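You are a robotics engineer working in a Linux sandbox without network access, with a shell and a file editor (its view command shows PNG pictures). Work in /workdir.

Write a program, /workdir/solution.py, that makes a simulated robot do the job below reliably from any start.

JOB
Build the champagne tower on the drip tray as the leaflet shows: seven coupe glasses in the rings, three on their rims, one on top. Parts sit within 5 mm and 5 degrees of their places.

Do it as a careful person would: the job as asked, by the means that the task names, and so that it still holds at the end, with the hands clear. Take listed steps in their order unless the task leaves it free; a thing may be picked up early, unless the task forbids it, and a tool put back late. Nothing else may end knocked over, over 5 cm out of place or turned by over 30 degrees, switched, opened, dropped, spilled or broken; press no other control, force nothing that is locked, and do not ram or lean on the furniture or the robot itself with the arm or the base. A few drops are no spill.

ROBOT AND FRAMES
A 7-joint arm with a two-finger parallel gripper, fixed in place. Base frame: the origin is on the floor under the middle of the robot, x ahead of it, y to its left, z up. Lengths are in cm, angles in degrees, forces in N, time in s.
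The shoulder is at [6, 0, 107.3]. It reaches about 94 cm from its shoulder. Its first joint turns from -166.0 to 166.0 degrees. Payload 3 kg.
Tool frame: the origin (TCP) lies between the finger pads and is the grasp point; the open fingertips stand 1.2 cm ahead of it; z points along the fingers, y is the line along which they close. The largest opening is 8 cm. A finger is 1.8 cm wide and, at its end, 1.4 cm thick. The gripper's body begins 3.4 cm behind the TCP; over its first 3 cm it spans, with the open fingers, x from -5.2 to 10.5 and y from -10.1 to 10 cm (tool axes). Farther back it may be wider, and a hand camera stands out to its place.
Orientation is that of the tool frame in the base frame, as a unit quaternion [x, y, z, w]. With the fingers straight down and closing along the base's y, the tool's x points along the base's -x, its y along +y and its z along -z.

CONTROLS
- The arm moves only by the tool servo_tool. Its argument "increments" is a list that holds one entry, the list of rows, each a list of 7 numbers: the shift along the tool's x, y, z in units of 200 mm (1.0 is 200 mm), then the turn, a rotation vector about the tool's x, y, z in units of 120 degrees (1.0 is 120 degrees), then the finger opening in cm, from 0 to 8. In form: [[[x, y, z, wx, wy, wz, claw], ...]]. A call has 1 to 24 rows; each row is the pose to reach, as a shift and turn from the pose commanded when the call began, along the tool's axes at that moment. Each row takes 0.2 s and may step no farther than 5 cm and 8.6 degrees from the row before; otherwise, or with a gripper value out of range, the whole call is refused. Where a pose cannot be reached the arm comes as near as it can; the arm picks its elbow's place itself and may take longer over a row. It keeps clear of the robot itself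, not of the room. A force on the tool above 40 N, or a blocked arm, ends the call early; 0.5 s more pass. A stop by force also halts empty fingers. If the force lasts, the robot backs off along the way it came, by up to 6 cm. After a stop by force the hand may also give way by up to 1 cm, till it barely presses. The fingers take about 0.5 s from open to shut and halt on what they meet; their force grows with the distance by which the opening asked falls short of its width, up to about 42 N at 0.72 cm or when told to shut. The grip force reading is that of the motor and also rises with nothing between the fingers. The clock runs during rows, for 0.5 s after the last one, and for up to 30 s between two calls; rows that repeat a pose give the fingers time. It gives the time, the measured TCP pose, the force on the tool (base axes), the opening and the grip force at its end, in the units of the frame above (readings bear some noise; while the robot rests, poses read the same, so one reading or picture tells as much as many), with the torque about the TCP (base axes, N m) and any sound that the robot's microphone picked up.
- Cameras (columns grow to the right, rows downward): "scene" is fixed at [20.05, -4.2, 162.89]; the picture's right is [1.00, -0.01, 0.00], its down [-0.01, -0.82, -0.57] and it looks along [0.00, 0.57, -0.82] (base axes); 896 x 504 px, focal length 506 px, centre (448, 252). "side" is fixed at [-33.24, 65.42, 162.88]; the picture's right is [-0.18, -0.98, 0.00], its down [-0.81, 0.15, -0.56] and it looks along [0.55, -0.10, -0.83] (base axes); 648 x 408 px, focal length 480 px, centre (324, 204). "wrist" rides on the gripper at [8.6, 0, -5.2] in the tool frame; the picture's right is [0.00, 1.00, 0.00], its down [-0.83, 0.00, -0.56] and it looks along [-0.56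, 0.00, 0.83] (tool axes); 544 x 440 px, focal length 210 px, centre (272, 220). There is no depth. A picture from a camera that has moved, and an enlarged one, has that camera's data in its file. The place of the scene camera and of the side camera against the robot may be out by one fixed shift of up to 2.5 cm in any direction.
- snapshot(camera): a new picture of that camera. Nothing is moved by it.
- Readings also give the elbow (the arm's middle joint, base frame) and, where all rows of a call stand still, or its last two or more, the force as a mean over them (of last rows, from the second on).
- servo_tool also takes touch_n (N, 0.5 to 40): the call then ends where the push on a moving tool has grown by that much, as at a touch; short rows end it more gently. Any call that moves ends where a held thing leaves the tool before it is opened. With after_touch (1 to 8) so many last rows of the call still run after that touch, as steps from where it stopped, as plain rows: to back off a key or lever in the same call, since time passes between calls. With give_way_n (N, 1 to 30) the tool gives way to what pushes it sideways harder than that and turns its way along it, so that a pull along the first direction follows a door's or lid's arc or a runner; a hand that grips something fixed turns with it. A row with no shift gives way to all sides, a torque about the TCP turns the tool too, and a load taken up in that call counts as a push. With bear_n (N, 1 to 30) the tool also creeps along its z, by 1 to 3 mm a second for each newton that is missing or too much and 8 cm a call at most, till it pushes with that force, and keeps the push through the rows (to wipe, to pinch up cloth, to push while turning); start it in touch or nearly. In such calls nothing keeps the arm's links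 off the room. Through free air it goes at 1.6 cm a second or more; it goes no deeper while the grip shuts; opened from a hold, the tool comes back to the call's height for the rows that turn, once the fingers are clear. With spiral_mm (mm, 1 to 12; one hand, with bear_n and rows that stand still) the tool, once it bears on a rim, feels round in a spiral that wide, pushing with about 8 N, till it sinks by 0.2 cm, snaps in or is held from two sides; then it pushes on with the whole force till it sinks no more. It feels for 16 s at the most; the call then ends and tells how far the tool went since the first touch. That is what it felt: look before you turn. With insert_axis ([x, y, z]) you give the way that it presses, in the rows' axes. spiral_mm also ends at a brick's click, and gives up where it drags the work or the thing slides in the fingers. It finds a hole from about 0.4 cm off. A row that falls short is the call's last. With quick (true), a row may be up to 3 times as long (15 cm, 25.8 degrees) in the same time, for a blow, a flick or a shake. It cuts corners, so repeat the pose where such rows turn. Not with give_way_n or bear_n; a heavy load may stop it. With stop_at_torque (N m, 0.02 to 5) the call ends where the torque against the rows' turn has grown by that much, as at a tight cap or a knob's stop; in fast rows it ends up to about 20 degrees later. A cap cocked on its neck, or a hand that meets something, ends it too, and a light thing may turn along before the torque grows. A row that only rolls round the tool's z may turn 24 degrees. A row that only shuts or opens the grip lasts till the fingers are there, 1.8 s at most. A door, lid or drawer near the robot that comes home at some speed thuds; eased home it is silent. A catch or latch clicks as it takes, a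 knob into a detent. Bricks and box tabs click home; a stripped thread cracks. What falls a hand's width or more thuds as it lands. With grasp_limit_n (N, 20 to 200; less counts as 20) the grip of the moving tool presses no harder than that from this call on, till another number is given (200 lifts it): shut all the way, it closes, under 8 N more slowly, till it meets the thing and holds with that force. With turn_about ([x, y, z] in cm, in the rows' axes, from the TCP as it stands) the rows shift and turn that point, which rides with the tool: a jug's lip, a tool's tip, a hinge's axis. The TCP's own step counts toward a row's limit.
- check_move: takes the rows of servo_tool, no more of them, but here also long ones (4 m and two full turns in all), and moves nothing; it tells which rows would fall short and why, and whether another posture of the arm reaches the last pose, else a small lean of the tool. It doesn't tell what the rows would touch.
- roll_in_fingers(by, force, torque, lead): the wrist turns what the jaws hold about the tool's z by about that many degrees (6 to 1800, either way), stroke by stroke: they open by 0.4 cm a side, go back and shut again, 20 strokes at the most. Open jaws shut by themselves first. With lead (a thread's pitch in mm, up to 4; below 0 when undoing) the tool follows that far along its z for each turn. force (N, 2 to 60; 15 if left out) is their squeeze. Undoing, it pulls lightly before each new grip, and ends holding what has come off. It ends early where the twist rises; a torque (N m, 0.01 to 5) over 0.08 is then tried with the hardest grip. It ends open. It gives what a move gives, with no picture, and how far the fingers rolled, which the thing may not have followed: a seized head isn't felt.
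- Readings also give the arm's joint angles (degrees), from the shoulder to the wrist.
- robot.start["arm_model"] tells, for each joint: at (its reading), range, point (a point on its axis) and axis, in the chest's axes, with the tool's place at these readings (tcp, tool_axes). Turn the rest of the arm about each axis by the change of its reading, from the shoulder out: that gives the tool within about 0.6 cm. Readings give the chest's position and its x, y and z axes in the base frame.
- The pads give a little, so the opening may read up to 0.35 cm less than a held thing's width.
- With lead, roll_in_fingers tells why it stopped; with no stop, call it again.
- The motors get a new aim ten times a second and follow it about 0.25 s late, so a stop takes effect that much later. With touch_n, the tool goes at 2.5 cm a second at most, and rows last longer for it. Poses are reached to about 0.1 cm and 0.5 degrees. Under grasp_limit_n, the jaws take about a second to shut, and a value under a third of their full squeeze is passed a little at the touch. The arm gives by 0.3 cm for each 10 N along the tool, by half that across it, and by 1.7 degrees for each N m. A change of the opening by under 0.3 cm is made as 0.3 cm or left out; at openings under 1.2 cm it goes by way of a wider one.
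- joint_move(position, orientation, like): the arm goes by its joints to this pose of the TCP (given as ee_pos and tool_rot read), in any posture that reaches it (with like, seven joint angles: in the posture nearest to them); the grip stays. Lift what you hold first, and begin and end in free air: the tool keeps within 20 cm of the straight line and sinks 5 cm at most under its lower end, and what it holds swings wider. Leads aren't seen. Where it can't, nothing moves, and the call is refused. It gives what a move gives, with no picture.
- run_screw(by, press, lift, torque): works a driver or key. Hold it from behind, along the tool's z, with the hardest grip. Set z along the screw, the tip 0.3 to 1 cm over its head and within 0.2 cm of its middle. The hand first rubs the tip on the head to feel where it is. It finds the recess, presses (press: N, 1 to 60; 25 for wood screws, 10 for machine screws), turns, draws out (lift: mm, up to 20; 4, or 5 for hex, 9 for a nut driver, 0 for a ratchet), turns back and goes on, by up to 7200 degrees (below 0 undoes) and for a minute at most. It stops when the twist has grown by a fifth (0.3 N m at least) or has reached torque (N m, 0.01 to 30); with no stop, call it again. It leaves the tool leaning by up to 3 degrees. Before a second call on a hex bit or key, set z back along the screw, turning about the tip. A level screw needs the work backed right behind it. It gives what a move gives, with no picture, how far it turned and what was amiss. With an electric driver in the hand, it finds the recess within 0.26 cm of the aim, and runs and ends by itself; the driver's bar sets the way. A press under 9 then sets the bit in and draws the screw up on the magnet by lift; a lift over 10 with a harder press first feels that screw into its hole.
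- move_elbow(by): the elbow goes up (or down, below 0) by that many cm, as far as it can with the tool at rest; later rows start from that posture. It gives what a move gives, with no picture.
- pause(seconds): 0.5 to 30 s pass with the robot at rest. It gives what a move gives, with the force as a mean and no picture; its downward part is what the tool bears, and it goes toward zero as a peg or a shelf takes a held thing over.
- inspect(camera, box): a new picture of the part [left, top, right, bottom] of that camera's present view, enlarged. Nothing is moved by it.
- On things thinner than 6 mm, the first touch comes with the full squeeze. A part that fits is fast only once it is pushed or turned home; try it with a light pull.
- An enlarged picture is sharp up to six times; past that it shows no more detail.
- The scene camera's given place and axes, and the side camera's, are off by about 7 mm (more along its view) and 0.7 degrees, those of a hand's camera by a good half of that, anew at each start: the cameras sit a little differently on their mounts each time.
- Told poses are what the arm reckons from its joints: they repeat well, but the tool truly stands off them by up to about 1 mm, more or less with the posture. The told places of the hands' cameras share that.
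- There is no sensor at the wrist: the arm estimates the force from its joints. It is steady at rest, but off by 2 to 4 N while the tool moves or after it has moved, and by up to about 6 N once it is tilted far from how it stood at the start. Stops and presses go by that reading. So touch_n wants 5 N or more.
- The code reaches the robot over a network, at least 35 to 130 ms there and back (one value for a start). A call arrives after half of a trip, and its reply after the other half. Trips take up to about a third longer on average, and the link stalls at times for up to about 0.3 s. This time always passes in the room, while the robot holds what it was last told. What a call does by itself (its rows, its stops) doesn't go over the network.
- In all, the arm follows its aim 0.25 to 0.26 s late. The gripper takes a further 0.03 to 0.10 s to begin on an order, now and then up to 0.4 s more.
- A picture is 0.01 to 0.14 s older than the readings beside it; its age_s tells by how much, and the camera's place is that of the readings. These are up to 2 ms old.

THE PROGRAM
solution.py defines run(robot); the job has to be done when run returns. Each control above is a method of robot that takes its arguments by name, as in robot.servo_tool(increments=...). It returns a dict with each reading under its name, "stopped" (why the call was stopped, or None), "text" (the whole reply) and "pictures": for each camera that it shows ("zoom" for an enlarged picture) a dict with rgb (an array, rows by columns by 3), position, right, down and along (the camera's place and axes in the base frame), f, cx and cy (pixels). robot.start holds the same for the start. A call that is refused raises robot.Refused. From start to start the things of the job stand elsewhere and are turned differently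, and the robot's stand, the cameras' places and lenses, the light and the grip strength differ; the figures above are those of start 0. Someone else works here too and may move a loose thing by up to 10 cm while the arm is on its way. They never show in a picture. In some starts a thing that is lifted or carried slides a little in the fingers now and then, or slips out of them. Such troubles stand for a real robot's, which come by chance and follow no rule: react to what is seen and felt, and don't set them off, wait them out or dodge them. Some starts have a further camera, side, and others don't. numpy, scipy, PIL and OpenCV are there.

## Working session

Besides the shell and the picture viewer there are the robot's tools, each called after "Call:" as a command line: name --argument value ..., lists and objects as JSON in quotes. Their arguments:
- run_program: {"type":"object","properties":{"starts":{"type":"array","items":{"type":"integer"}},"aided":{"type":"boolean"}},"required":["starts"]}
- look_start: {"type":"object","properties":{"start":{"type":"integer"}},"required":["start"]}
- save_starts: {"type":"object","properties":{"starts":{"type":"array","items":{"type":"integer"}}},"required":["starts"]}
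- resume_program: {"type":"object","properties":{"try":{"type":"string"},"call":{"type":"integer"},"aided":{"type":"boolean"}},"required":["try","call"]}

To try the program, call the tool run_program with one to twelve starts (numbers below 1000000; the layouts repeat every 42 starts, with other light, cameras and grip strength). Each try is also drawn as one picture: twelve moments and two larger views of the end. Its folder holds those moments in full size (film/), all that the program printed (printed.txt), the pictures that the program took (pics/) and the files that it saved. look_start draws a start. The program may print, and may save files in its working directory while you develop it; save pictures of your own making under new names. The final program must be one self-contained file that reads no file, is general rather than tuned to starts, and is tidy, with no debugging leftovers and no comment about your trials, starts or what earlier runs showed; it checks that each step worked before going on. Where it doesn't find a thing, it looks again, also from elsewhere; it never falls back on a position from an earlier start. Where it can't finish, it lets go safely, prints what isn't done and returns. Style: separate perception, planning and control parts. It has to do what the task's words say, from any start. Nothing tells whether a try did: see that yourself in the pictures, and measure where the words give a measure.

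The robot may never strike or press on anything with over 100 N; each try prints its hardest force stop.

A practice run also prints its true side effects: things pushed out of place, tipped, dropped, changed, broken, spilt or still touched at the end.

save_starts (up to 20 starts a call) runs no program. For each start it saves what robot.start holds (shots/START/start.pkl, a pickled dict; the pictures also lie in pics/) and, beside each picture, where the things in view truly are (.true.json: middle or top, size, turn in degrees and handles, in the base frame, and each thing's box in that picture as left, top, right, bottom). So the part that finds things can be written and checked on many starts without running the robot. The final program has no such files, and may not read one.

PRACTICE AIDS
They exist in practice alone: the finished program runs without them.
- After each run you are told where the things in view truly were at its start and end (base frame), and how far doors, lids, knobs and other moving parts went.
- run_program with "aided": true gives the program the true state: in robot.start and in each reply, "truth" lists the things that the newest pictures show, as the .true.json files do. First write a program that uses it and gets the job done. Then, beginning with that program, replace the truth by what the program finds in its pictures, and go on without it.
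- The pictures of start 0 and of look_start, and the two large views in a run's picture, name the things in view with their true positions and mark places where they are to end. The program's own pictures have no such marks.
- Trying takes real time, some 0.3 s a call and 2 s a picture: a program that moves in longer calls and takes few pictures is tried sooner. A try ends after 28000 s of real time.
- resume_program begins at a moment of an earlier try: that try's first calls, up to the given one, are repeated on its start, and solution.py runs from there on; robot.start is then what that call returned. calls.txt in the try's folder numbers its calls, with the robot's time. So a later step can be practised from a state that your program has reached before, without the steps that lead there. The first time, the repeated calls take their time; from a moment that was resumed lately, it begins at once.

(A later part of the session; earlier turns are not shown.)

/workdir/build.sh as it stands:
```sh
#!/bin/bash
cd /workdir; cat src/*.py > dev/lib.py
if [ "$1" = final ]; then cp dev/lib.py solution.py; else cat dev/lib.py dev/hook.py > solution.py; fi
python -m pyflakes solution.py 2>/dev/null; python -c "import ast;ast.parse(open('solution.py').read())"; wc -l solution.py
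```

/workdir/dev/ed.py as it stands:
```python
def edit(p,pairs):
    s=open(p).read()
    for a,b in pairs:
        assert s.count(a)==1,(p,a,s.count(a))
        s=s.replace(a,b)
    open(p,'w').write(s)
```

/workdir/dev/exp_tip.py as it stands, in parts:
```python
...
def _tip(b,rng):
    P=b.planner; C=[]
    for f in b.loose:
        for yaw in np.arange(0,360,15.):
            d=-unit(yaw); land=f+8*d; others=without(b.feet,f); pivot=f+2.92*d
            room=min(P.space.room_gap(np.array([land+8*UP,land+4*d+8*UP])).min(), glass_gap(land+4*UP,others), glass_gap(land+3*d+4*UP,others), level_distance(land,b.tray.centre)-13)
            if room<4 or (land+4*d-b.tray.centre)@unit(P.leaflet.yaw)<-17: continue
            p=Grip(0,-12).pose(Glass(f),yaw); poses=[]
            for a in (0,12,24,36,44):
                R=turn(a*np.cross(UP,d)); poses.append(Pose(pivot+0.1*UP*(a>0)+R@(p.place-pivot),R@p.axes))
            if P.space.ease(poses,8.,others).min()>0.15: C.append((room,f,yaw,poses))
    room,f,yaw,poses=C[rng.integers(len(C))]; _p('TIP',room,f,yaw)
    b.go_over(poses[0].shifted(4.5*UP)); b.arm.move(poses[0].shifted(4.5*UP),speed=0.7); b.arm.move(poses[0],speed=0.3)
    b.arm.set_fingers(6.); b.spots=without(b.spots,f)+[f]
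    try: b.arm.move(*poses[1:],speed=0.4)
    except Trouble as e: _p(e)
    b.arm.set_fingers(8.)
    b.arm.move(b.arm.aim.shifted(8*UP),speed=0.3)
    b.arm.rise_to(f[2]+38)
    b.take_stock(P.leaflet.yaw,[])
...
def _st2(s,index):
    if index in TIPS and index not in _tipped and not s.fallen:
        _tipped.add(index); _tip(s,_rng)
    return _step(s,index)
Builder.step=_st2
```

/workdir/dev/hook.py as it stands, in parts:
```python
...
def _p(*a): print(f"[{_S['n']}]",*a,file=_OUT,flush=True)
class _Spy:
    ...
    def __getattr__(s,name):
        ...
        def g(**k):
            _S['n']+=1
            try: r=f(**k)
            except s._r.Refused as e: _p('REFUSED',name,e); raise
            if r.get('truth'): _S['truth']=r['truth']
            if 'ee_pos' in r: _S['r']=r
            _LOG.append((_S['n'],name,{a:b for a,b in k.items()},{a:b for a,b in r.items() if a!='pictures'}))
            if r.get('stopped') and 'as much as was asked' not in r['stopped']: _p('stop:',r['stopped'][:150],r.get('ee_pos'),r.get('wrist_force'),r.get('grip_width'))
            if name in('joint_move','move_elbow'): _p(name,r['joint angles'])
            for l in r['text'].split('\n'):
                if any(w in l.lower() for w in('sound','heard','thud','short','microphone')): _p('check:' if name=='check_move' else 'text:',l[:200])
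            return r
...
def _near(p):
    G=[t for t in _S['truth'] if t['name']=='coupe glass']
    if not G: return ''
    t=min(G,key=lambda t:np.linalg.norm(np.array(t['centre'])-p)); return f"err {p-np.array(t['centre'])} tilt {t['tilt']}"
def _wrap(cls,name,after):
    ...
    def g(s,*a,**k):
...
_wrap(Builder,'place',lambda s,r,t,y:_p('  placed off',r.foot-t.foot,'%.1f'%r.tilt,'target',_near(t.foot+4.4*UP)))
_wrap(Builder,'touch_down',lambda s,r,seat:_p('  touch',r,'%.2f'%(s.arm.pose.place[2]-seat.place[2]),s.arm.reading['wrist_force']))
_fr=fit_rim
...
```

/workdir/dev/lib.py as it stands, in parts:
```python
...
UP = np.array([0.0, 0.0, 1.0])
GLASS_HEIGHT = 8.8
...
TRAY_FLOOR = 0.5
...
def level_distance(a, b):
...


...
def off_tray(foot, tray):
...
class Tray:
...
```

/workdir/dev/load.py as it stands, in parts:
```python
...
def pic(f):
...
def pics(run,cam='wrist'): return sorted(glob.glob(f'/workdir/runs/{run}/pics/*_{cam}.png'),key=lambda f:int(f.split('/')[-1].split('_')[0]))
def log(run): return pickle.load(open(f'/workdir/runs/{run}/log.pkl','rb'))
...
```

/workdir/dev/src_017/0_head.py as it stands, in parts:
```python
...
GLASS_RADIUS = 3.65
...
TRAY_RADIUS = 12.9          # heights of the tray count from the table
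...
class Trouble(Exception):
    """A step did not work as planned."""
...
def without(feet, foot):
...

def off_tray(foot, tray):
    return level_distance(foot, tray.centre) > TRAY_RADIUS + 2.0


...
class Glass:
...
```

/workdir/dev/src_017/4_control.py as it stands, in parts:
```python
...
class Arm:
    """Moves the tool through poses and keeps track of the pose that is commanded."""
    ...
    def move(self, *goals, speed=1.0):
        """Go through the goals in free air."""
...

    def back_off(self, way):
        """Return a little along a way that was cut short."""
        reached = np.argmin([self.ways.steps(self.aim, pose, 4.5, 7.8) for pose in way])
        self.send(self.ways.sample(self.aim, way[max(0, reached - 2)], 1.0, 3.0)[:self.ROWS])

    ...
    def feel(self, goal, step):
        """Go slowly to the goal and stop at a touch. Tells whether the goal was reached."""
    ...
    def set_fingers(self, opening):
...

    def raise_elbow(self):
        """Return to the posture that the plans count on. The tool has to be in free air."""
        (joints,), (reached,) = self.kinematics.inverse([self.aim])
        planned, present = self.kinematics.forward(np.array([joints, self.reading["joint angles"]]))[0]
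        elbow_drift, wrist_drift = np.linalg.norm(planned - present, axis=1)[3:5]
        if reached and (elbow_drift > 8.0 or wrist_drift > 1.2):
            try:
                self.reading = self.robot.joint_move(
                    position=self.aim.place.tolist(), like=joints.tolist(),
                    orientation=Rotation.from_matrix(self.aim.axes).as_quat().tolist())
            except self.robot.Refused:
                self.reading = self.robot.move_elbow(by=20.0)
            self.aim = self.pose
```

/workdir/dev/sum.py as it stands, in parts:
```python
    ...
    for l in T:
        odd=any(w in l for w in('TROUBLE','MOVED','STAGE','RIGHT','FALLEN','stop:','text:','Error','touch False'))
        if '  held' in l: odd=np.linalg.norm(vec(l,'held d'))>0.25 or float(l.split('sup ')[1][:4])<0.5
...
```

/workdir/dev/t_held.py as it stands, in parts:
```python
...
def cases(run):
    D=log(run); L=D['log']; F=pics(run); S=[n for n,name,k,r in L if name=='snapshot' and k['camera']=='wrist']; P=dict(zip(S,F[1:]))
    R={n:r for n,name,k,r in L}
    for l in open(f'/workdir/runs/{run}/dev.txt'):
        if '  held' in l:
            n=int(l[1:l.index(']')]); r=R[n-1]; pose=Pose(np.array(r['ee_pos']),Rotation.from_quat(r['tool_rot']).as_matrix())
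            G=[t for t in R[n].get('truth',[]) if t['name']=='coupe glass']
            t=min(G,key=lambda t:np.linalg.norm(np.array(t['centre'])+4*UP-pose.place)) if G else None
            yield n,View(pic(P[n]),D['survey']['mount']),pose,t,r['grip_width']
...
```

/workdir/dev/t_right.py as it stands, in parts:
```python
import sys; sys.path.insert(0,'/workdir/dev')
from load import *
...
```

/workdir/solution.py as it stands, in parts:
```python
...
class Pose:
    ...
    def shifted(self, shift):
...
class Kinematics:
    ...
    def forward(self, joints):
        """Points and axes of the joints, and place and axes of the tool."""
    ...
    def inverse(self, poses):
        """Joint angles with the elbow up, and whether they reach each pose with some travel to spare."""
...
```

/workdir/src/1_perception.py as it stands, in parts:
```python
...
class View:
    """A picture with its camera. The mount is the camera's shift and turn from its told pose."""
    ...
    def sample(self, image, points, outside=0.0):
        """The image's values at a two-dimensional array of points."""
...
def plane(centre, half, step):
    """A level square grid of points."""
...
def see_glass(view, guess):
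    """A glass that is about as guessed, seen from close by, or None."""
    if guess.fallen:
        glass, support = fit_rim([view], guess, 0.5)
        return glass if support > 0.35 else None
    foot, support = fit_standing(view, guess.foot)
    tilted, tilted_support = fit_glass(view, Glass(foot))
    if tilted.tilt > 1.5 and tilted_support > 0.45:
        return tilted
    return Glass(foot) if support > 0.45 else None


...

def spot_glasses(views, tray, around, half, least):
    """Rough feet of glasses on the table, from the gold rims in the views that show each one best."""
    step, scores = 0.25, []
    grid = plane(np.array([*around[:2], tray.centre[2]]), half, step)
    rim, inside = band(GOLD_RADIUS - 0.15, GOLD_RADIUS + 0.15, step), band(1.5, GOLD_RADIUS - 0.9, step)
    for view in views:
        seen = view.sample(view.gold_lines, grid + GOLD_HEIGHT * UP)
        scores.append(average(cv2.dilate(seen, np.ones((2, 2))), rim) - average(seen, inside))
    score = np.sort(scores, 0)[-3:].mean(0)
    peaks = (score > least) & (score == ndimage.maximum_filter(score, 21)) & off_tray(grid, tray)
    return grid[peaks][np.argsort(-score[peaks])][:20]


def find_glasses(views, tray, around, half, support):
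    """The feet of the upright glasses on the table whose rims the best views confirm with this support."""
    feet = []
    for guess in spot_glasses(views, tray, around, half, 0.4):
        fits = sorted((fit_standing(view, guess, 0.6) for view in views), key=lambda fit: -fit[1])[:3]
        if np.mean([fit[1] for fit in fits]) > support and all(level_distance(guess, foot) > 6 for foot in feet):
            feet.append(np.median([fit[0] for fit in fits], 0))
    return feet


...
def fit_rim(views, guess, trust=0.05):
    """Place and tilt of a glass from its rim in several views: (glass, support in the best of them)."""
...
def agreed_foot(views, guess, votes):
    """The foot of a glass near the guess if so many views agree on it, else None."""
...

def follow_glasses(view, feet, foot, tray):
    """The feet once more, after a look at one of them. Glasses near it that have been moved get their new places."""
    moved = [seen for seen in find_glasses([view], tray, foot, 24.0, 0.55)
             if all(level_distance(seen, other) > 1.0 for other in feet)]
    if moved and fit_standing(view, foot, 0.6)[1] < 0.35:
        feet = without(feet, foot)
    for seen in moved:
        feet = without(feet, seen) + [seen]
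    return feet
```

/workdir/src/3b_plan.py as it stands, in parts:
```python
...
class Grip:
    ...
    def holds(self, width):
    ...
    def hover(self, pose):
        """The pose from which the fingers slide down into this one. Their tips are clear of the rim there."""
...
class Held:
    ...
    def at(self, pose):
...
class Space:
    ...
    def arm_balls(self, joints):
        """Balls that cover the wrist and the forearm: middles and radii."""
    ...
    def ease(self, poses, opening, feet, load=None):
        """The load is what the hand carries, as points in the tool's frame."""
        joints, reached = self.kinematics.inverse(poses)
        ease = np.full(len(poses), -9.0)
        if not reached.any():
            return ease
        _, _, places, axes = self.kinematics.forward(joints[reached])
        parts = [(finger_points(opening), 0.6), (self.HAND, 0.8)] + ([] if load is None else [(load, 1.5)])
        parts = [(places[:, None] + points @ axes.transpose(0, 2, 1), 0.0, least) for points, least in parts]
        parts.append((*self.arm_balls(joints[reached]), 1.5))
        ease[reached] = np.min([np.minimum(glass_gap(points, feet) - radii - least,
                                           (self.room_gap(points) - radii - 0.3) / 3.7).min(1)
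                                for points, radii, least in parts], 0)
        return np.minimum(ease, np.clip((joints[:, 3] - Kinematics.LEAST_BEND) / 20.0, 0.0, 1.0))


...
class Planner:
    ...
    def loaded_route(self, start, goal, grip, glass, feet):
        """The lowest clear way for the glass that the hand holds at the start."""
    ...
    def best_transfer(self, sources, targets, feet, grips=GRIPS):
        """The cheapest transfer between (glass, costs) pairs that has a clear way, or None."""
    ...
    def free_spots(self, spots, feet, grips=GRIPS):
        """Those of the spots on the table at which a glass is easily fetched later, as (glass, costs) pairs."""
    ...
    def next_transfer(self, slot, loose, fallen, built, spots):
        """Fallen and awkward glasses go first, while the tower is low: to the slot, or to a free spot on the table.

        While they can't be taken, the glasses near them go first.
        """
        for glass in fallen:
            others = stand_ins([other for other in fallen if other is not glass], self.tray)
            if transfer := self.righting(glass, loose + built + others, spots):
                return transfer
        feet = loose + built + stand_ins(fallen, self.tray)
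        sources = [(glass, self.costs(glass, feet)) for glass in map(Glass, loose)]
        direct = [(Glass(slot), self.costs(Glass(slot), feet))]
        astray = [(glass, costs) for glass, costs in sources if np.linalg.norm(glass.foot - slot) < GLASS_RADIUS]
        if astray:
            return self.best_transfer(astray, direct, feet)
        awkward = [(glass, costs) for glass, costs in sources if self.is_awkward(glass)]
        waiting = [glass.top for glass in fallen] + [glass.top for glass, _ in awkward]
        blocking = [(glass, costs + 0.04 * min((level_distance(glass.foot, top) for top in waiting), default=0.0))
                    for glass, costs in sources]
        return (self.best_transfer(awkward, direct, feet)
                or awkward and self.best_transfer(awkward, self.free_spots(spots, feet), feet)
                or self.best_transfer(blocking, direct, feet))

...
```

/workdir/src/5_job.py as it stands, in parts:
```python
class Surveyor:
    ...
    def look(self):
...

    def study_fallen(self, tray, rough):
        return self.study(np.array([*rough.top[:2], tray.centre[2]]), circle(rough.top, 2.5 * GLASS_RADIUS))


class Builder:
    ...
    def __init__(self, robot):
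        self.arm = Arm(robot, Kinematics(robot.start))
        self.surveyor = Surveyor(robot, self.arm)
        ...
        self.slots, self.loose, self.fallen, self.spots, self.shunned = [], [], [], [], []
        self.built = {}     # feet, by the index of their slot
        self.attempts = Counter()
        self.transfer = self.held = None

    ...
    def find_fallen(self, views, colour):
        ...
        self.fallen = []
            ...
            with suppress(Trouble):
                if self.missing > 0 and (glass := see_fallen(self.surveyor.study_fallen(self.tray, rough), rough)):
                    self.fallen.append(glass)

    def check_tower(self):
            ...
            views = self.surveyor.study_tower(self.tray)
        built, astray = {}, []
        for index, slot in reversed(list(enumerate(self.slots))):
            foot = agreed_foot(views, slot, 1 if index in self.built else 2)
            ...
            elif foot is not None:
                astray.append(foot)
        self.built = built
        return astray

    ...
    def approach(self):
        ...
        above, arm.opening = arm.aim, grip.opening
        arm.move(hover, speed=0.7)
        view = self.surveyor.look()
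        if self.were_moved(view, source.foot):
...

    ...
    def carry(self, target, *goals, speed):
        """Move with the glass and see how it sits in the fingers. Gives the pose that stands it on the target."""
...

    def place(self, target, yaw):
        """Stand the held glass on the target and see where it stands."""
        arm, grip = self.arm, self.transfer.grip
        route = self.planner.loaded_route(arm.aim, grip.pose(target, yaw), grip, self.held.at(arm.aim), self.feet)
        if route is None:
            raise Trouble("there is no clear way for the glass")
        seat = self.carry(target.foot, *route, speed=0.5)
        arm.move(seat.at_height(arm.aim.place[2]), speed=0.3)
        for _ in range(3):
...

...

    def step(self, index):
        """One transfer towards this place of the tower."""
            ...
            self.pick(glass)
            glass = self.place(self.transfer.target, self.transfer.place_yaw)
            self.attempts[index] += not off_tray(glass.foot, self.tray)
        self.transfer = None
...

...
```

```bash
cd /workdir; python dev/sum.py 018 | cut -c1-200 | head -60; ls runs/018_start9
```

```text
018_start9 ValueError: high <= 0 | off 0.30 true 0.24 touch -0.07..0.08 [638] real 819 s
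     [215] FALLEN rough [-7.13 61.33 77.31] err [-0.63  0.43  0.01] tilt 85 -> tilt 85.2 err [-0.   -0.01 -0.08] tilt 85 sup [0.31 0.34 0.39 0.74 0.44 0.52 0.74 0.72 0.74 0.2  0.24 0.3 ]
     [215] PLAN 3 RIGHT roll -1 Grip(side=0, lean=-35) [-2.68 58.74 76.86] r59 -> [-0.72 57.9  74.01] psi [226. 358.] ease [0.27 0.12]
     [227]   held d [-0.03  0.2  -0.07] tilt 1.5 sup 0.48 err [-0.05 -0.02  0.01] tilt 2 w 7.16
     [360] FALLEN rough [-8.39 58.41 77.85] err [-0.79  0.01  0.55] tilt 85 -> tilt 85.2 err [ 0.05  0.   -0.18] tilt 85 sup [0.73 0.32 0.36 0.73 0.61 0.63 0.39 0.57 0.34 0.19 0.12 0.2 ]
     [360] PLAN 5 RIGHT roll 2 Grip(side=0, lean=-35) [-3.26 57.48 76.76] r58 -> [10.35 36.43 74.01] psi [243. 217.] ease [0.22 1.  ]
     [371]   held d [ 0.14 -0.23 -0.12] tilt 2.0 sup 0.55 err [-0.05  0.05 -0.03] tilt 2 w 7.19
     [380]   placed off [ 0.1  -0.28  0.  ] 0.0 target err [-0.05  0.23  0.01] tilt 0
     [513] FALLEN rough [11.12 75.84 77.31] err [0.12 0.04 0.01] tilt 85 -> tilt 84.9 err [ 0.03  0.02 -0.23] tilt 85 sup [0.68 0.57 0.59 0.31 0.27 0.43 0.15 0.22 0.17 0.68 0.42 0.39]
     [513] PLAN 7 RIGHT roll -12 Grip(side=0, lean=-58) [15.06 74.1  76.68] r75 -> [-0.74 58.08 74.01] psi [244. 209.] ease [0.22 0.23]
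     [524]   held d [-0.15  0.17  0.  ] tilt 1.2 sup 0.47 err [-0.03  0.07  0.01] tilt 0 w 7.19
     [533] TROUBLE in place the glass does not stand where it was put
     ValueError: high <= 0
018_start53 Not done: no glass can be brought to the next place; 10 of 11 glasses stand in the tower. | off 0.25 true 0.18 touch -0.09..0.85 [2603] real 2672 s
     [211] FALLEN rough [11.63 62.92 77.31] err [-0.07  0.22  0.01] tilt 85 -> tilt 83.6 err [-0.02  0.06 -0.15] tilt 85 sup [0.82 0.81 0.6  0.82 0.83 0.49 0.04 0.32 0.17 0.81 0.46 0.36]
     [211] PLAN 3 RIGHT roll -1 Grip(side=0, lean=57) [ 9.9  58.77 76.65] r59 -> [21.94 62.38 74.02] psi [342. 339.] ease [0.49 1.  ]
     [220] stop: stopped in row 15: the held thing left the tool; the commanded pose is now the measured one [16.49, 64.94, 85.71] [-1.2, 0.6, -0.9] 5.99
     [220] TROUBLE in place the glass has slipped out of the fingers
     [317] stop: stopped in row 5: the held thing left the tool; the commanded pose is now the measured one [15.91, 65.29, 90.15] [-0.6, -1.5, -3.3] 6.03
     [317] TROUBLE in place the glass has slipped out of the fingers
     [487] FALLEN rough [17.1  51.57 77.86] err [0.6  0.37 0.56] tilt 85 -> tilt 83.9 err [-0.02 -0.   -0.1 ] tilt 85 sup [0.81 0.46 0.82 0.82 0.68 0.81 0.81 0.38 0.76 0.59 0.15 0.38]
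     [487] PLAN 5 RIGHT roll 2 Grip(side=0, lean=-35) [14.16 47.49 76.74] r48 -> [15.95 65.27 74.02] psi [162. 164.] ease [0.3 1. ]
     [500]   held d [-0.4  -0.64 -0.11] tilt 5.3 sup 0.65 err [-0.01 -0.02 -0.01] tilt 5 w 7.07
     [500] TROUBLE in place the glass sits too crooked in the fingers
     [702] FALLEN rough [ 3.91 56.78 77.31] err [0.41 0.08 0.01] tilt 85 -> tilt 84.8 err [-0.01 -0.04 -0.04] tilt 85 sup [0.73 0.29 0.71 0.73 0.62 0.73 0.47 0.26 0.51 0.18 0.18 0.28]
     [702] PLAN 7 RIGHT roll 1 Grip(side=0, lean=-35) [-0.15 54.22 76.86] r55 -> [10.02 56.48 74.02] psi [125. 194.] ease [0.29 1.  ]
     [714]   held d [-0.6   2.51  0.63] tilt 17.1 sup 0.72 err [-0.31  1.62  0.59] tilt 5 w 7.03
     [719]   touch False 0.84 [-0.9, 0.1, -2.3]
     [723]   touch False 0.82 [-1.6, -0.1, -1.5]
     [727]   touch False 0.85 [-2.8, -1.3, -2.3]
     [727] TROUBLE in place the glass does not sit down in its place
     [920] FALLEN rough [ 4.34 54.23 77.31] err [0.04 0.23 0.01] tilt 85 -> tilt 85.3 err [ 0.01  0.06 -0.19] tilt 85 sup [0.66 0.63 0.66 0.67 0.67 0.66 0.24 0.11 0.21 0.66 0.27 0.47]
     [920] PLAN 9 RIGHT roll -6 Grip(side=0, lean=-45) [ 8.57 53.01 76.75] r53 -> [15.5  64.57 74.02] psi [248. 244.] ease [0.26 0.7 ]
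     [934]   held d [ 0.01 -0.05 -0.01] tilt 0.9 sup 0.48 err [-0.16  0.04  0.04] tilt 0 w 7.03
     [940]   placed off [ 0.23 -0.1   0.  ] 0.0 target err [-0.1   0.07  0.02] tilt 0
     [1047] FALLEN rough [ 63.45 -11.15  77.86] err [ 25.55 -47.65  -1.04] tilt 0 -> None sup [0. 0. 0. 0. 0. 0. 0. 0. 0. 0. 0. 0.]
     [1058] FALLEN rough [78.21 -4.02 78.71] err [ 40.31 -40.52  -0.19] tilt 0 -> None sup [0.05 0.14 0.01 0.23 0.16 0.05 0.21 0.15 0.04 0.06 0.15 0.07]
     [1124] FALLEN rough [43.12 40.27 78.71] err [ 3.22 -3.43 -0.19] tilt 0 -> None sup [0.12 0.09 0.22 0.12 0.16 0.19 0.14 0.14 0.17 0.12 0.12 0.27]
     [1135] FALLEN rough [43.15 40.17 78.71] err [ 3.25 -3.53 -0.19] tilt 0 -> None sup [0.12 0.14 0.21 0.13 0.15 0.17 0.16 0.09 0.17 0.08 0.17 0.11]
     [1145] FALLEN rough [75.98 -3.08 78.71] err [ 38.08 -39.58  -0.19] tilt 0 -> None sup [0.21 0.07 0.14 0.02 0.03 0.13 0.06 0.   0.14 0.03 0.04 0.23]
     [1152] TROUBLE in pick the fingers met something above the glass
     [1229] FALLEN rough [ 63.45 -11.15  77.86] err [ 25.55 -47.65  -1.04] tilt 0 -> None sup [0. 0. 0. 0. 0. 0. 0. 0. 0. 0. 0. 0.]
     [1239] FALLEN rough [78.   -3.62 78.71] err [ 40.1  -40.12  -0.19] tilt 0 -> None sup [0.06 0.08 0.   0.06 0.11 0.   0.11 0.14 0.01 0.06 0.07 0.  ]
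     [1304] FALLEN rough [43.12 40.27 78.71] err [ 3.22 -3.43 -0.19] tilt 0 -> None sup [0.12 0.16 0.21 0.14 0.16 0.17 0.13 0.13 0.16 0.11 0.13 0.25]
     [1315] FALLEN rough [41.58 76.92 78.71] err [ 7.08 27.82 -0.19] tilt 0 -> None sup [0.23 0.12 0.08 0.12 0.13 0.13 0.14 0.09 0.08 0.12 0.06 0.08]
     [1327] FALLEN rough [75.98 -3.08 78.71] err [ 38.08 -39.58  -0.19] tilt 0 -> None sup [0.08 0.07 0.06 0.03 0.04 0.03 0.01 0.01 0.11 0.07 0.01 0.03]
     [1340]   held d [-2.11  1.27  0.54] tilt 17.0 sup 0.83 err [-0.14 -0.02 -0.02] tilt 18 w 7.1
     [1360] stop: stopped in row 9: the held thing left the tool; the commanded pose is now the measured one [31.39, 46.43, 95.56] [0.4, -3.0, -0.1] 5.99
     [1360] TROUBLE in place the glass has slipped out of the fingers
     [1436] FALLEN rough [75.9  -3.32 78.71] err [ 38.   -39.82  -0.19] tilt 0 -> None sup [0.03 0.04 0.11 0.05 0.01 0.14 0.02 0.02 0.07 0.05 0.04 0.11]
     [1446] FALLEN rough [ 65.31 -11.14  78.32] err [ 27.41 -47.64  -0.58] tilt 0 -> None sup [0. 0. 0. 0. 0. 0. 0. 0. 0. 0. 0. 0.]
     [1459] FALLEN rough [33.27 32.93 77.86] err [ 2.67 -1.47 -1.04] tilt 0 -> None sup [0.16 0.21 0.15 0.18 0.18 0.1  0.18 0.21 0.17 0.18 0.17 0.09]
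     [1524] FALLEN rough [75.9  -3.32 78.71] err [ 38.   -39.82  -0.19] tilt 0 -> None sup [0.13 0.03 0.17 0.06 0.01 0.14 0.02 0.06 0.1  0.02 0.03 0.15]
     [1534] FALLEN rough [35.19 52.97 77.86] err [ 0.69  3.87 -1.04] tilt 0 -> None sup [0.18 0.07 0.17 0.18 0.1  0.21 0.16 0.13 0.12 0.16 0.03 0.19]
     [1546] FALLEN rough [41.58 76.92 78.71] err [ 7.08 27.82 -0.19] tilt 0 -> None sup [0.22 0.14 0.07 0.14 0.11 0.11 0.11 0.09 0.11 0.1  0.06 0.14]
     [1558] TROUBLE in pick the fingers met something above the glass
     [1634] FALLEN rough [ 63.45 -11.15  77.86] err [ 25.55 -47.65  -1.04] tilt 0 -> None sup [0. 0. 0. 0. 0. 0. 0. 0. 0. 0. 0. 0.]
     [1646] FALLEN rough [23.81 40.17 78.32] err [-1.29  0.57 -0.58] tilt 0 -> None sup [0.23 0.2  0.12 0.13 0.16 0.16 0.18 0.14 0.18 0.11 0.18 0.19]
     [1710] FALLEN rough [75.9  -3.32 78.71] err [ 38.   -39.82  -0.19] tilt 0 -> None sup [0.02 0.03 0.14 0.03 0.02 0.14 0.   0.06 0.07 0.03 0.02 0.07]
     [1720] FALLEN rough [35.19 52.97 77.86] err [ 0.69  3.77 -1.04] tilt 0 -> None sup [0.19 0.07 0.19 0.15 0.12 0.21 0.14 0.12 0.14 0.1  0.03 0.19]
calls.txt
dev.txt
film
film.png
log.pkl
pics
printed.txt
solution.py
```

```bash
cd /workdir; grep -h -B3 "left the tool" runs/01[2-7]_*/dev.txt | cut -c1-210; python - <<'E'
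import sys; sys.path.insert(0,'dev')
from load import *
L=log('017_start53'); print(np.array(L['start']['arm_model']['range']).tolist())
E
```

```text
[191] PLAN 6 slot Grip(side=1, lean=0) [42.44 46.25 74.05] r59 -> [50.95 17.72 74.55] psi [221. 220.] ease [1. 1.]
[196]   see [0.1  0.13 0.  ] tilt 0.0 err [0.03 0.09 0.05] tilt 0
[199]   grip 0.42 26.8 [46.8, 25.8, 7.1, 126.0, -19.5, 24.8, -24.3]
[200] stop: stopped in row 5: the held thing left the tool; the commanded pose is now the measured one [39.11, 46.11, 90.9] [0.9, 0.7, 0.1] 0.0
[201] TROUBLE in place the arm stopped on its way (stopped in row 5: the held thing left the tool; the commanded pose is now the measured one)
--
[128] PLAN 3 slot Grip(side=0, lean=0) [12.09 69.7  74.05] r70 -> [29.24 54.27 74.55] psi [165. 163.] ease [1. 1.]
[133]   see [ 0.03 -0.02  0.  ] tilt 0.0 err [ 0.02 -0.02  0.05] tilt 0
[136]   grip 7.16 23.9 [73.8, 45.8, 13.4, 89.6, -13.9, 46.4, 22.9]
[137] stop: stopped in row 5: the held thing left the tool; the commanded pose is now the measured one [12.15, 69.71, 89.07] [1.2, 0.6, -1.3] 6.01
[138] TROUBLE in place the arm stopped on its way (stopped in row 5: the held thing left the tool; the commanded pose is now the measured one)
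--
[417] PLAN 10 slot Grip(side=0, lean=0) [50.24 41.54 74.05] r61 -> [21.9  52.3  92.15] psi [212. 212.] ease [0.86 1.  ]
[422]   see [ 0.02 -0.01  0.  ] tilt 0.0 err [-0.04  0.03  0.05] tilt 0
[425]   grip 7.25 23.8 [43.1, 31.4, 0.1, 114.5, -0.1, 34.0, -31.8]
[426] stop: stopped in row 5: the held thing left the tool; the commanded pose is now the measured one [50.22, 41.49, 91.2] [2.5, 0.8, -0.5] 6.01
[427] TROUBLE in place the arm stopped on its way (stopped in row 5: the held thing left the tool; the commanded pose is now the measured one)
--
[217] PLAN 7 slot Grip(side=0, lean=0) [-1.59 53.14 74.04] r54 -> [36.76 40.64 83.34] psi [227. 227.] ease [1. 1.]
[222]   see [-0.15  0.02  0.  ] tilt 0.0 err [-0.04  0.06  0.04] tilt 0
[225]   grip 7.25 17.9 [65.0, 27.4, 31.2, 128.4, -27.9, 30.8, -27.3]
[226] stop: stopped in row 6: the held thing left the tool; the commanded pose is now the measured one [-1.79, 53.09, 90.32] [0.1, -1.9, -0.9] 6.03
[[-164.0, 164.0], [-99.0, 99.0], [-164.0, 164.0], [6.0, 174.0], [-164.0, 164.0], [-33.0, 179.0], [-209.0, 119.0]]
```

```bash
cd /workdir; python - <<'E'
import sys; sys.path.insert(0,'dev')
from ed import edit
edit('src/1_perception.py',[
('''def spot_glasses(views, tray, around, half, least):
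    """Rough feet of glasses on the table, from the gold rims in the views that show each one best."""
    step, scores = 0.25, []
    grid = plane(np.array([*around[:2], tray.centre[2]]), half, step)
''','''def spot_glasses(views, centre, half):
    """Rough feet of glasses that stand level with the centre, from the gold rims in the views that show them best."""
    step, scores = 0.25, []
    grid = plane(centre, half, step)
'''),
('''    peaks = (score > least) & (score == ndimage.maximum_filter(score, 21)) & off_tray(grid, tray)
    return grid[peaks][np.argsort(-score[peaks])][:20]
''','''    peaks = (score > 0.4) & (score == ndimage.maximum_filter(score, 21))
    return grid[peaks][np.argsort(-score[peaks])]
'''),
('''    feet = []
    for guess in spot_glasses(views, tray, around, half, 0.4):
''','''    feet, guesses = [], spot_glasses(views, np.array([*around[:2], tray.centre[2]]), half)
    for guess in guesses[off_tray(guesses, tray)][:20]:
'''),
('''        glass, support = fit_rim([view], guess, 0.5)
        return glass if support > 0.35 else None
''','''        glass, support = fit_rim([view], guess, 0.5)
        return guess if support > 0.35 and level_distance(glass.top, guess.top) < 0.5 else None
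'''),
])
E
./build.sh; cat > dev/t_tower.py <<'E'
import sys; sys.path.insert(0,'/workdir/dev')
from load import *
import lib; from lib import *
np.set_printoptions(precision=2,suppress=True,linewidth=200)
import re
for run in sys.argv[1:]:
    L=log(run); S=L['survey']; tray=Tray(*S['tray'])
    Z=[(n,r) for n,name,k,r in L['log'] if name=='inspect']; F=pics(run,'zoom'); assert len(Z)==len(F)
    ends=[int(re.match(r'\[(\d+)\]',l).group(1)) for l in open(f'/workdir/runs/{run}/dev.txt') if '] TOWER' in l]
    for e in ends[:14]:
        i=[n for n,r in Z].index(e); V=[View(pic(f),S['mount']) for f in F[i-2:i+1]]
        G=[np.array(t['centre'])-4.4*UP for t in Z[i][1].get('truth',[]) if t['name']=='coupe glass']
        out=[]
        for tier in range(3):
            c=tray.centre+(TRAY_FLOOR+tier*GLASS_HEIGHT)*UP
            gs=spot_glasses(V,c,16.); fs=[agreed_foot(V,g,2) for g in gs]; fs=[f for f in fs if f is not None]
            true=[g for g in G if abs(g[2]-c[2])<0.3 and level_distance(g,c)<13]
            false=[f for f in fs if not any(np.linalg.norm(f-g)<0.5 for g in true)]
            out.append(f'{len(gs)}/{len(fs)}/{len(true)}'+(f' FALSE {np.array(false)-c}' if false else ''))
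        print(run,e,' | '.join(out))
E
python dev/t_tower.py 018_start53 017_start43 017_start44 017_start47 017_start49 017_start50 017_start52 017_start54
```

```text
1555 solution.py
018_start53 145 3/3/3 | 0/0/0 | 0/0/0
018_start53 234 3/3/3 | 0/0/0 | 0/0/0
018_start53 329 4/4/4 | 0/0/0 | 0/0/0
018_start53 422 5/5/5 | 0/0/0 | 0/0/0
018_start53 514 5/5/5 | 0/0/0 | 0/0/0
018_start53 616 7/7/7 | 0/0/0 | 0/0/0
018_start53 637 7/7/7 | 0/0/0 | 0/0/0
018_start53 741 7/7/7 | 0/0/0 | 0/0/0
018_start53 854 7/7/7 | 2/2/2 | 0/0/0
018_start53 971 6/6/7 | 3/3/3 | 0/0/0
018_start53 981 6/6/7 | 3/3/3 | 0/0/0
018_start53 1164 6/6/7 | 3/3/3 | 0/0/0
018_start53 1372 6/6/7 | 3/3/3 | 0/0/0
018_start53 1571 6/6/7 | 3/3/3 | 0/0/0
017_start43 214 7/7/7 | 0/0/0 | 0/0/0
017_start43 282 6/6/7 | 3/3/3 | 0/0/0
017_start43 311 6/5/7 | 3/3/3 | 1/1/1
017_start44 215 7/7/7 | 0/0/0 | 0/0/0
017_start44 283 6/6/7 | 3/3/3 | 0/0/0
017_start44 313 6/5/7 | 3/3/3 | 1/1/1
017_start47 216 7/7/7 | 0/0/0 | 0/0/0
017_start47 284 6/6/7 | 3/3/3 | 0/0/0
017_start47 314 6/6/7 | 3/3/3 | 1/1/1
017_start49 221 7/7/7 | 0/0/0 | 0/0/0
017_start49 288 7/7/7 | 3/3/3 | 0/0/0
017_start49 319 6/5/7 | 3/3/3 | 1/1/1
017_start50 219 7/7/7 | 0/0/0 | 0/0/0
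017_start50 288 6/6/7 | 3/3/3 | 0/0/0
017_start50 318 5/5/7 | 3/3/3 | 1/1/1
017_start52 212 7/7/7 | 0/0/0 | 0/0/0
017_start52 280 6/6/7 | 3/3/3 | 0/0/0
017_start52 311 6/5/7 | 3/3/3 | 1/1/1
017_start54 219 7/7/7 | 0/0/0 | 0/0/0
017_start54 289 6/6/7 | 3/3/3 | 0/0/0
017_start54 320 6/5/7 | 3/3/3 | 1/1/1
```

```bash
cd /workdir; time python dev/t_right.py x 017_start43 017_start44 017_start47 017_start49 017_start50 017_start52 017_start53 017_start54 017_start55 017_start56 017_start58 017_start59 2>&1 | cut -c1-170 | tail -45
```

```text
room/reach start44 r 59 rel 1 along -32 back -29 tray 40 gap 7 leans [] empty room [-35, -45, -52, -58, 50, 57, 65, 75]
room/reach start44 r 46 rel 302 along 43 back -27 tray 39 gap 6 leans [] empty room [-35, -45, -52, -58, 50, 57, 65, 75]
room/reach start44 r 76 rel 300 along 46 back 5 tray 46 gap 6 leans [] empty room [-52, -58, 57, 65, 75]
room/reach start47 r 89 rel 23 along 26 back 20 tray 40 gap 2 leans [] empty room []
tower start47 r 46 rel 280 along -3 back -30 tray 19 gap 15 leans [] empty room [-35, -45, -52, -58, 57, 65, 75]
room/reach start47 r 77 rel 44 along -21 back -5 tray 34 gap 11 leans [] empty room []
room/reach start49 r 78 rel 20 along 29 back 1 tray 34 gap 9 leans [] empty room [75]
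room/reach start50 r 61 rel 13 along -40 back -19 tray 34 gap 9 leans [] empty room [-35, -45, -52, -58, 57, 65, 75]
tower start50 r 52 rel 304 along -21 back -26 tray 17 gap 15 leans [] empty room [-35, -45, -52, -58, 50, 57, 65, 75]
room/reach start50 r 78 rel 265 along 23 back -15 tray 29 gap 8 leans [] empty room [-35, -45, -52, -58, 50, 57, 65, 75]
room/reach start50 r 74 rel 106 along -50 back -8 tray 44 gap 5 leans [] empty room [-35, -45, -52, -58, 57, 65, 75]
room/reach start50 r 50 rel 72 along -44 back -31 tray 40 gap 8 leans [] empty room [-35, -45, -52, -58]
room/reach start50 r 60 rel 72 along -37 back -19 tray 31 gap 11 leans [] empty room [-35, -45, -52, -58]
room/reach start52 r 54 rel 246 along 31 back -14 tray 28 gap 8 leans [] empty room [-35, -45, -52, -58, 50, 57, 65, 75]
room/reach start52 r 52 rel 331 along 33 back -17 tray 30 gap 4 leans [] empty room [-35, -45, -52, -58, 50, 57, 65, 75]
room/reach start54 r 77 rel 282 along -26 back 6 tray 31 gap 5 leans [] empty room [-45, -52, -58, 57, 65, 75]
tower start54 r 63 rel 289 along -17 back -6 tray 16 gap 12 leans [] empty room [-35, -45, -52, -58, 50, 57, 65, 75]
tower start56 r 63 rel 98 along 15 back -12 tray 18 gap 15 leans [] empty room [-35, -45, -52, -58, 57, 65, 75]
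room/reach start56 r 82 rel 89 along -47 back -6 tray 47 gap 6 leans [] empty room [-52, -58, 75]
room/reach start56 r 79 rel 261 along -25 back 1 tray 31 gap 7 leans [] empty room [-35, -45, -52, -58, 57, 65, 75]
room/reach start56 r 87 rel 7 along 31 back 8 tray 42 gap 6 leans [] empty room []
room/reach start56 r 81 rel 320 along 40 back -3 tray 44 gap 6 leans [] empty room []
room/reach start58 r 50 rel 268 along 26 back -15 tray 31 gap 8 leans [] empty room [-35, -45, -52, -58, 50, 57, 65, 75]
room/reach start58 r 63 rel 26 along -50 back -35 tray 48 gap 5 leans [] empty room [-35, -45, -52, -58, 57, 65, 75]
place start58 r 68 rel 356 along 32 back 2 tray 42 gap 10 leans [65] empty room 
room/reach start58 r 64 rel 290 along -16 back -1 tray 20 gap 7 leans [] empty room [-35, -45, -52, -58, 57, 65, 75]
Counter({'ok': 64, 'room/reach': 21, 'tower': 4, 'place': 1}) Counter({-35: 21, 75: 10, -45: 9, 57: 9, -52: 6, 65: 5, -58: 4})
real	1m40.352s
user	1m39.824s
sys	0m0.696s
```

View /workdir/start0/pics/000_side.png

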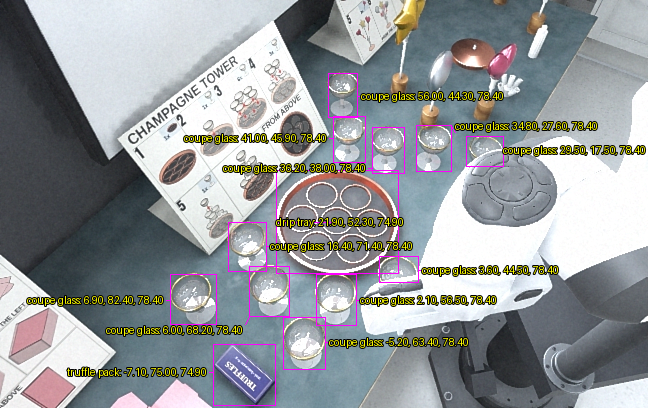

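```bash
cd /workdir; python - <<'E'
import sys; sys.path.insert(0,'dev')
from ed import edit
edit('src/0_head.py',[
('''def off_tray(foot, tray):''','''def overlap(foot, other):
    return abs(foot[2] - other[2]) < 1.0 and level_distance(foot, other) < 2 * GLASS_RADIUS


def off_tray(foot, tray):'''),
])
edit('src/1_perception.py',[
('''def follow_glasses(view, feet, foot, tray):''','''def find_stacked(views, tray):
    """The feet of the glasses in the tower that show clearly, wherever they stand in their tier."""
    guesses = np.vstack([spot_glasses(views, tray.centre + (TRAY_FLOOR + tier * GLASS_HEIGHT) * UP, TRAY_RADIUS + 3.0)
                         for tier in range(3)])
    feet = [agreed_foot(views, guess, 2) for guess in guesses[~off_tray(guesses, tray)]]
    return [foot for foot in feet if foot is not None]


def follow_glasses(view, feet, foot, tray):'''),
])
edit('src/3b_plan.py',[
('''        parts.append((*self.arm_balls(joints[reached]), 1.5))''','''        parts.append((*self.arm_balls(joints[reached]), 3.0))'''),
('''        astray = [(glass, costs) for glass, costs in sources if np.linalg.norm(glass.foot - slot) < GLASS_RADIUS]
        if astray:
            return self.best_transfer(astray, direct, feet)
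''','''        astray = [(glass, costs) for glass, costs in sources if overlap(glass.foot, slot)]
        if astray:
            return self.best_transfer(astray, direct if len(astray) == 1 else self.free_spots(spots, feet), feet)
'''),
])
edit('src/4_control.py',[
('''    def back_off(self, way):''','''    def creep(self, *goals):
        """Go through the goals in short legs and keep the elbow up, which a leaning tool would draw aside."""
        for goal in goals:
            for pose in self.ways.sample(self.aim, goal, 9.0, 20.0):
                self.move(pose, speed=0.4)
                if self.drift()[1][0] > 3.0:
                    self.reading = self.robot.move_elbow(by=20.0)
                    self.aim = self.pose

    def back_off(self, way):'''),
('''    def raise_elbow(self):
        """Return to the posture that the plans count on. The tool has to be in free air."""
        (joints,), (reached,) = self.kinematics.inverse([self.aim])
        planned, present = self.kinematics.forward(np.array([joints, self.reading["joint angles"]]))[0]
        elbow_drift, wrist_drift = np.linalg.norm(planned - present, axis=1)[3:5]
        if reached and (elbow_drift > 8.0 or wrist_drift > 1.2):
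''','''    def drift(self):
        """The joint angles that the plans count on here, and how far the elbow and the wrist are from them."""
        (joints,), (reached,) = self.kinematics.inverse([self.aim])
        planned, present = self.kinematics.forward(np.array([joints, self.reading["joint angles"]]))[0]
        return joints, reached * np.linalg.norm(planned - present, axis=1)[3:5]

    def raise_elbow(self):
        """Return to the planned posture. The tool has to be in free air."""
        joints, (elbow_drift, wrist_drift) = self.drift()
        if elbow_drift > 8.0 or wrist_drift > 1.2:
'''),
])
edit('src/5_job.py',[
('''    def study_fallen(self, tray, rough):''','''    def study_glass(self, tray, rough):'''),
('''self.surveyor.study_fallen(self.tray, rough)''','''self.surveyor.study_glass(self.tray, rough)'''),
('''        built, astray = {}, []
        for index''','''        built = {}
        astray = [foot for foot in find_stacked(views, self.tray) if np.linalg.norm(self.slots - foot, axis=1).min() > 0.6]
        for index'''),
('''                astray.append(foot)
        self.built = built''','''                astray = without(astray, foot) + [foot]
        self.built = built'''),
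('''        arm.move(hover, speed=0.7)
        view = self.surveyor.look()''','''        if source.fallen:
            arm.creep(hover)
        else:
            arm.move(hover, speed=0.7)
        view = self.surveyor.look()'''),
('''    def place(self, target, yaw):
        """Stand the held glass on the target and see where it stands."""
        arm, grip = self.arm, self.transfer.grip
        route = self.planner.loaded_route(arm.aim, grip.pose(target, yaw), grip, self.held.at(arm.aim), self.feet)
        if route is None:
            raise Trouble("there is no clear way for the glass")
        seat = self.carry(target.foot, *route, speed=0.5)
''','''    def route_to(self, pose):
        route = self.planner.loaded_route(self.arm.aim, pose, self.transfer.grip, self.held.at(self.arm.aim), self.feet)
        if route is None:
            raise Trouble("there is no clear way for the glass")
        return route

    def place(self, target, yaw):
        """Stand the held glass on the target and see where it stands."""
        arm, grip = self.arm, self.transfer.grip
        seat = self.carry(target.foot, *self.route_to(grip.pose(target, yaw)), speed=0.5)
'''),
('''    def step(self, index):''','''    def stand_up(self):
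        """Turn the glass that was picked up lying, stand it on the table and see where it stands."""
        arm, grip, target, seat = self.arm, self.transfer.grip, self.transfer.target, self.transfer.place_pose
        arm.creep(*self.route_to(seat), seat.shifted(2.0 * UP))
        if not grip.holds(arm.width):
            raise Slip
        if arm.feel(seat.shifted(-0.8 * UP), 0.12) or arm.pose.place[2] > seat.place[2] + 0.8:
            raise Trouble("the glass does not sit down on the table")
        arm.set_fingers(grip.opening)
        self.held = None
        arm.creep(grip.hover(arm.aim), arm.aim.shifted(16.0 * UP))
        feet = find_glasses(self.surveyor.study_glass(self.tray, target), self.tray, target.foot, 8.0, 0.4)
        if not any(overlap(foot, target.foot) for foot in feet):
            raise Trouble("the glass does not stand where it was put")
        return Glass(min(feet, key=lambda foot: level_distance(foot, target.foot)))

    def step(self, index):'''),
('''            glass = self.place(self.transfer.target, self.transfer.place_yaw)
''','''            glass = self.stand_up() if glass.fallen else self.place(self.transfer.target, self.transfer.place_yaw)
'''),
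])
edit('dev/exp_tip.py',[
('''    room,f,yaw,poses=C[rng''','''    if not C: return False
    room,f,yaw,poses=C[rng'''),
('''        _tipped.add(index); _tip(s,_rng)
''','''        _tipped.add(index); _tip(s,_rng)
'''),
])
edit('dev/hook.py',[
('''_wrap(Builder,'touch_down\'''','''_wrap(Builder,'stand_up',lambda s,r:_p('  STOOD',r.foot-s.transfer.target.foot,_near(r.foot+4.4*UP)))
_cr=Arm.creep
def _cr2(s,*g):
    _cr(s,*g); _p('  crept',s.drift()[1],s.reading['joint angles'],_near(s.pose.place))
Arm.creep=_cr2
_wrap(Builder,'touch_down\''''),
])
E
sed -i "s/'RIGHT','FALLEN'/'RIGHT','STOOD','FALLEN'/" dev/sum.py
./build.sh && (echo "SEED=1; TIPS=(3,5,7,9)"; cat dev/exp_tip.py) >> solution.py
```

```text
1608 solution.py
```

```bash
cd /workdir; python - <<'E'
import sys; sys.path.insert(0,'dev')
from ed import edit
edit('src/5_job.py',[
('''        built = {}
        astray = [foot for foot in find_stacked(views, self.tray) if np.linalg.norm(self.slots - foot, axis=1).min() > 0.6]
        for index''','''        built, astray = {}, find_stacked(views, self.tray)
        for index'''),
('''                astray = without(astray, foot) + [foot]
        self.built = built''','''                astray = without(astray, foot) + [foot]
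            if index in built:
                astray = without(astray, slot)
        self.built = built'''),
])
E
./build.sh && (echo "SEED=1; TIPS=(3,5,7,9)"; cat dev/exp_tip.py) >> solution.py
```

```text
1609 solution.py
```

Call:
run_program --starts '[53,60]' --aided true

```text
start 53: the program ran to its end; ended at 1190 s after 811 calls; force stops 0; side effects: none; picture: runs/019_start53/film.png
truly, at the start (base frame, cm): drip tray middle [32.5, 41.7, 74.9], turned -45.0 degrees; coupe glass middle [10.1, 56.6, 78.4], turned 53.0 degrees; coupe glass middle [46.6, 27.0, 78.4], turned -45.0 degrees; coupe glass middle [12.7, 45.9, 78.4], turned -45.0 degrees; coupe glass middle [38.7, 22.3, 78.4], turned -134.0 degrees; coupe glass middle [22.0, 62.4, 78.4], turned -68.0 degrees; coupe glass middle [22.2, 24.5, 78.4], turned 124.0 degrees; coupe glass middle [-1.7, 53.1, 78.4], turned 25.0 degrees; coupe glass middle [44.8, 6.4, 78.4], turned -62.0 degrees; coupe glass middle [22.6, 78.1, 78.4], turned 8.0 degrees; coupe glass middle [53.3, 34.9, 78.4], turned 160.0 degrees; coupe glass middle [14.1, 35.4, 78.4], turned -49.0 degrees; truffle pack middle [3.5, 64.3, 74.9], turned 41.0 degrees; tower leaflet middle [52.7, 59.5, 87.3], turned -47.0 degrees; pink favor box inner wall middle [-2.7, 72.7, 74.1], turned to -0.0 degrees (shut 90.0, open 0.0); pink favor box wall top middle [-4.9, 74.9, 74.1], turned to -0.0 degrees (shut 90.0, open 0.0)
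truly, at the end (base frame, cm): drip tray middle [32.5, 41.7, 74.9], turned -45.0 degrees; coupe glass middle [34.5, 49.0, 78.9], turned -22.0 degrees; coupe glass middle [36.8, 40.5, 87.7], turned -25.0 degrees; coupe glass middle [32.6, 41.7, 96.5], turned -31.0 degrees; coupe glass middle [25.1, 39.6, 78.9], turned -109.0 degrees; coupe glass middle [37.9, 36.4, 78.9], turned -93.0 degrees; coupe glass middle [30.6, 34.3, 78.9], turned 124.0 degrees; coupe glass middle [27.1, 47.1, 78.9], turned -5.0 degrees; coupe glass middle [29.3, 38.6, 87.7], turned -50.0 degrees; coupe glass middle [32.5, 41.6, 78.9], turned -12.0 degrees; coupe glass middle [31.4, 45.9, 87.7], turned -175.0 degrees; coupe glass middle [39.9, 43.7, 78.9], turned -74.0 degrees; tower leaflet middle [52.7, 59.5, 87.3], turned -47.0 degrees
truly, parts that move: pink favor box inner wall turns from 90 (shut) to 0 (open) degrees: -0 at the start, -0 to -0 on the way, -0 at the end; pink favor box wall top turns from 90 (shut) to 0 (open) degrees: -0 at the start, -0 to -0 on the way, -0 at the end; pink favor box right front ear turns from 90 (shut) to 0 (open) degrees: -0 at the start, -0 to -0 on the way, -0 at the end; pink favor box front wall turns from 90 (shut) to 0 (open) degrees: -0 at the start, -0 to -0 on the way, -0 at the end; pink favor box left front ear turns from 90 (shut) to 0 (open) degrees: -0 at the start, -0 to -0 on the way, -0 at the end
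Looking round again: the arm stopped on its way (out of reach).
The tower stands.

start 60: the program ran to its end; ended at 1023 s after 737 calls; force stops 0; side effects: none; picture: runs/019_start60/film.png
truly, at the start (base frame, cm): drip tray middle [36.1, 52.3, 74.9], turned -45.0 degrees; coupe glass middle [21.8, 64.7, 78.4], turned -43.0 degrees; coupe glass middle [50.3, 34.7, 78.4], turned -26.0 degrees; coupe glass middle [16.3, 56.5, 78.4], turned -45.0 degrees; coupe glass middle [34.6, 27.1, 78.4], turned -33.0 degrees; coupe glass middle [29.1, 72.6, 78.4], turned -37.0 degrees; coupe glass middle [55.7, 46.5, 78.4], turned -44.0 degrees; coupe glass middle [7.3, 63.1, 78.4], turned -46.0 degrees; coupe glass middle [46.0, 21.7, 78.4], turned -95.0 degrees; coupe glass middle [23.2, 84.5, 78.4], turned 43.0 degrees; coupe glass middle [64.3, 37.9, 78.4], turned 160.0 degrees; coupe glass middle [20.7, 40.5, 78.4], turned 11.0 degrees; round balloon middle [60.7, 24.1, 85.2], turned -43.0 degrees; tower leaflet middle [59.6, 69.3, 87.3], turned -41.0 degrees; star balloon middle [73.7, 28.4, 88.6], turned -50.0 degrees
truly, at the end (base frame, cm): drip tray middle [36.1, 52.3, 74.9], turned -45.0 degrees; coupe glass middle [40.3, 51.2, 87.7], turned -64.0 degrees; coupe glass middle [38.1, 59.6, 78.9], turned -1.0 degrees; coupe glass middle [34.1, 45.0, 78.9], turned -65.0 degrees; coupe glass middle [37.0, 33.1, 77.3], turned -28.0 degrees; coupe glass middle [34.9, 56.5, 87.7], turned -47.0 degrees; coupe glass middle [28.7, 50.4, 78.9], turned -25.0 degrees; coupe glass middle [32.8, 49.2, 87.7], turned -76.0 degrees; coupe glass middle [30.7, 57.7, 78.9], turned -70.0 degrees; coupe glass middle [41.4, 46.9, 78.9], turned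 133.0 degrees; coupe glass middle [36.1, 52.4, 78.9], turned -176.0 degrees; coupe glass middle [43.4, 54.3, 78.9], turned -3.0 degrees; round balloon middle [60.7, 24.1, 85.2], turned -43.0 degrees; star balloon middle [73.7, 28.4, 88.6], turned -50.0 degrees; heart balloon middle [61.1, 9.6, 84.5], turned -57.0 degrees
truly, parts that move: pink favor box inner wall turns from 90 (shut) to 0 (open) degrees: -0 at the start, -0 to -0 on the way, -0 at the end; pink favor box wall top turns from 90 (shut) to 0 (open) degrees: -0 at the start, -0 to -0 on the way, -0 at the end; pink favor box right front ear turns from 90 (shut) to 0 (open) degrees: -0 at the start, -0 to -0 on the way, -0 at the end; pink favor box front wall turns from 90 (shut) to 0 (open) degrees: -0 at the start, -0 to -0 on the way, -0 at the end; pink favor box left front ear turns from 90 (shut) to 0 (open) degrees: -0 at the start, -0 to -0 on the way, -0 at the end
Looking round again: no glass can be brought to the next place.
Looking round again: no glass can be brought to the next place.
Looking round again: no glass can be brought to the next place.
Looking round again: no glass can be brought to the next place.
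Looking round again: no glass can be brought to the next place.
Not done: no glass can be brought to the next place; 10 of 11 glasses stand in the tower.
```

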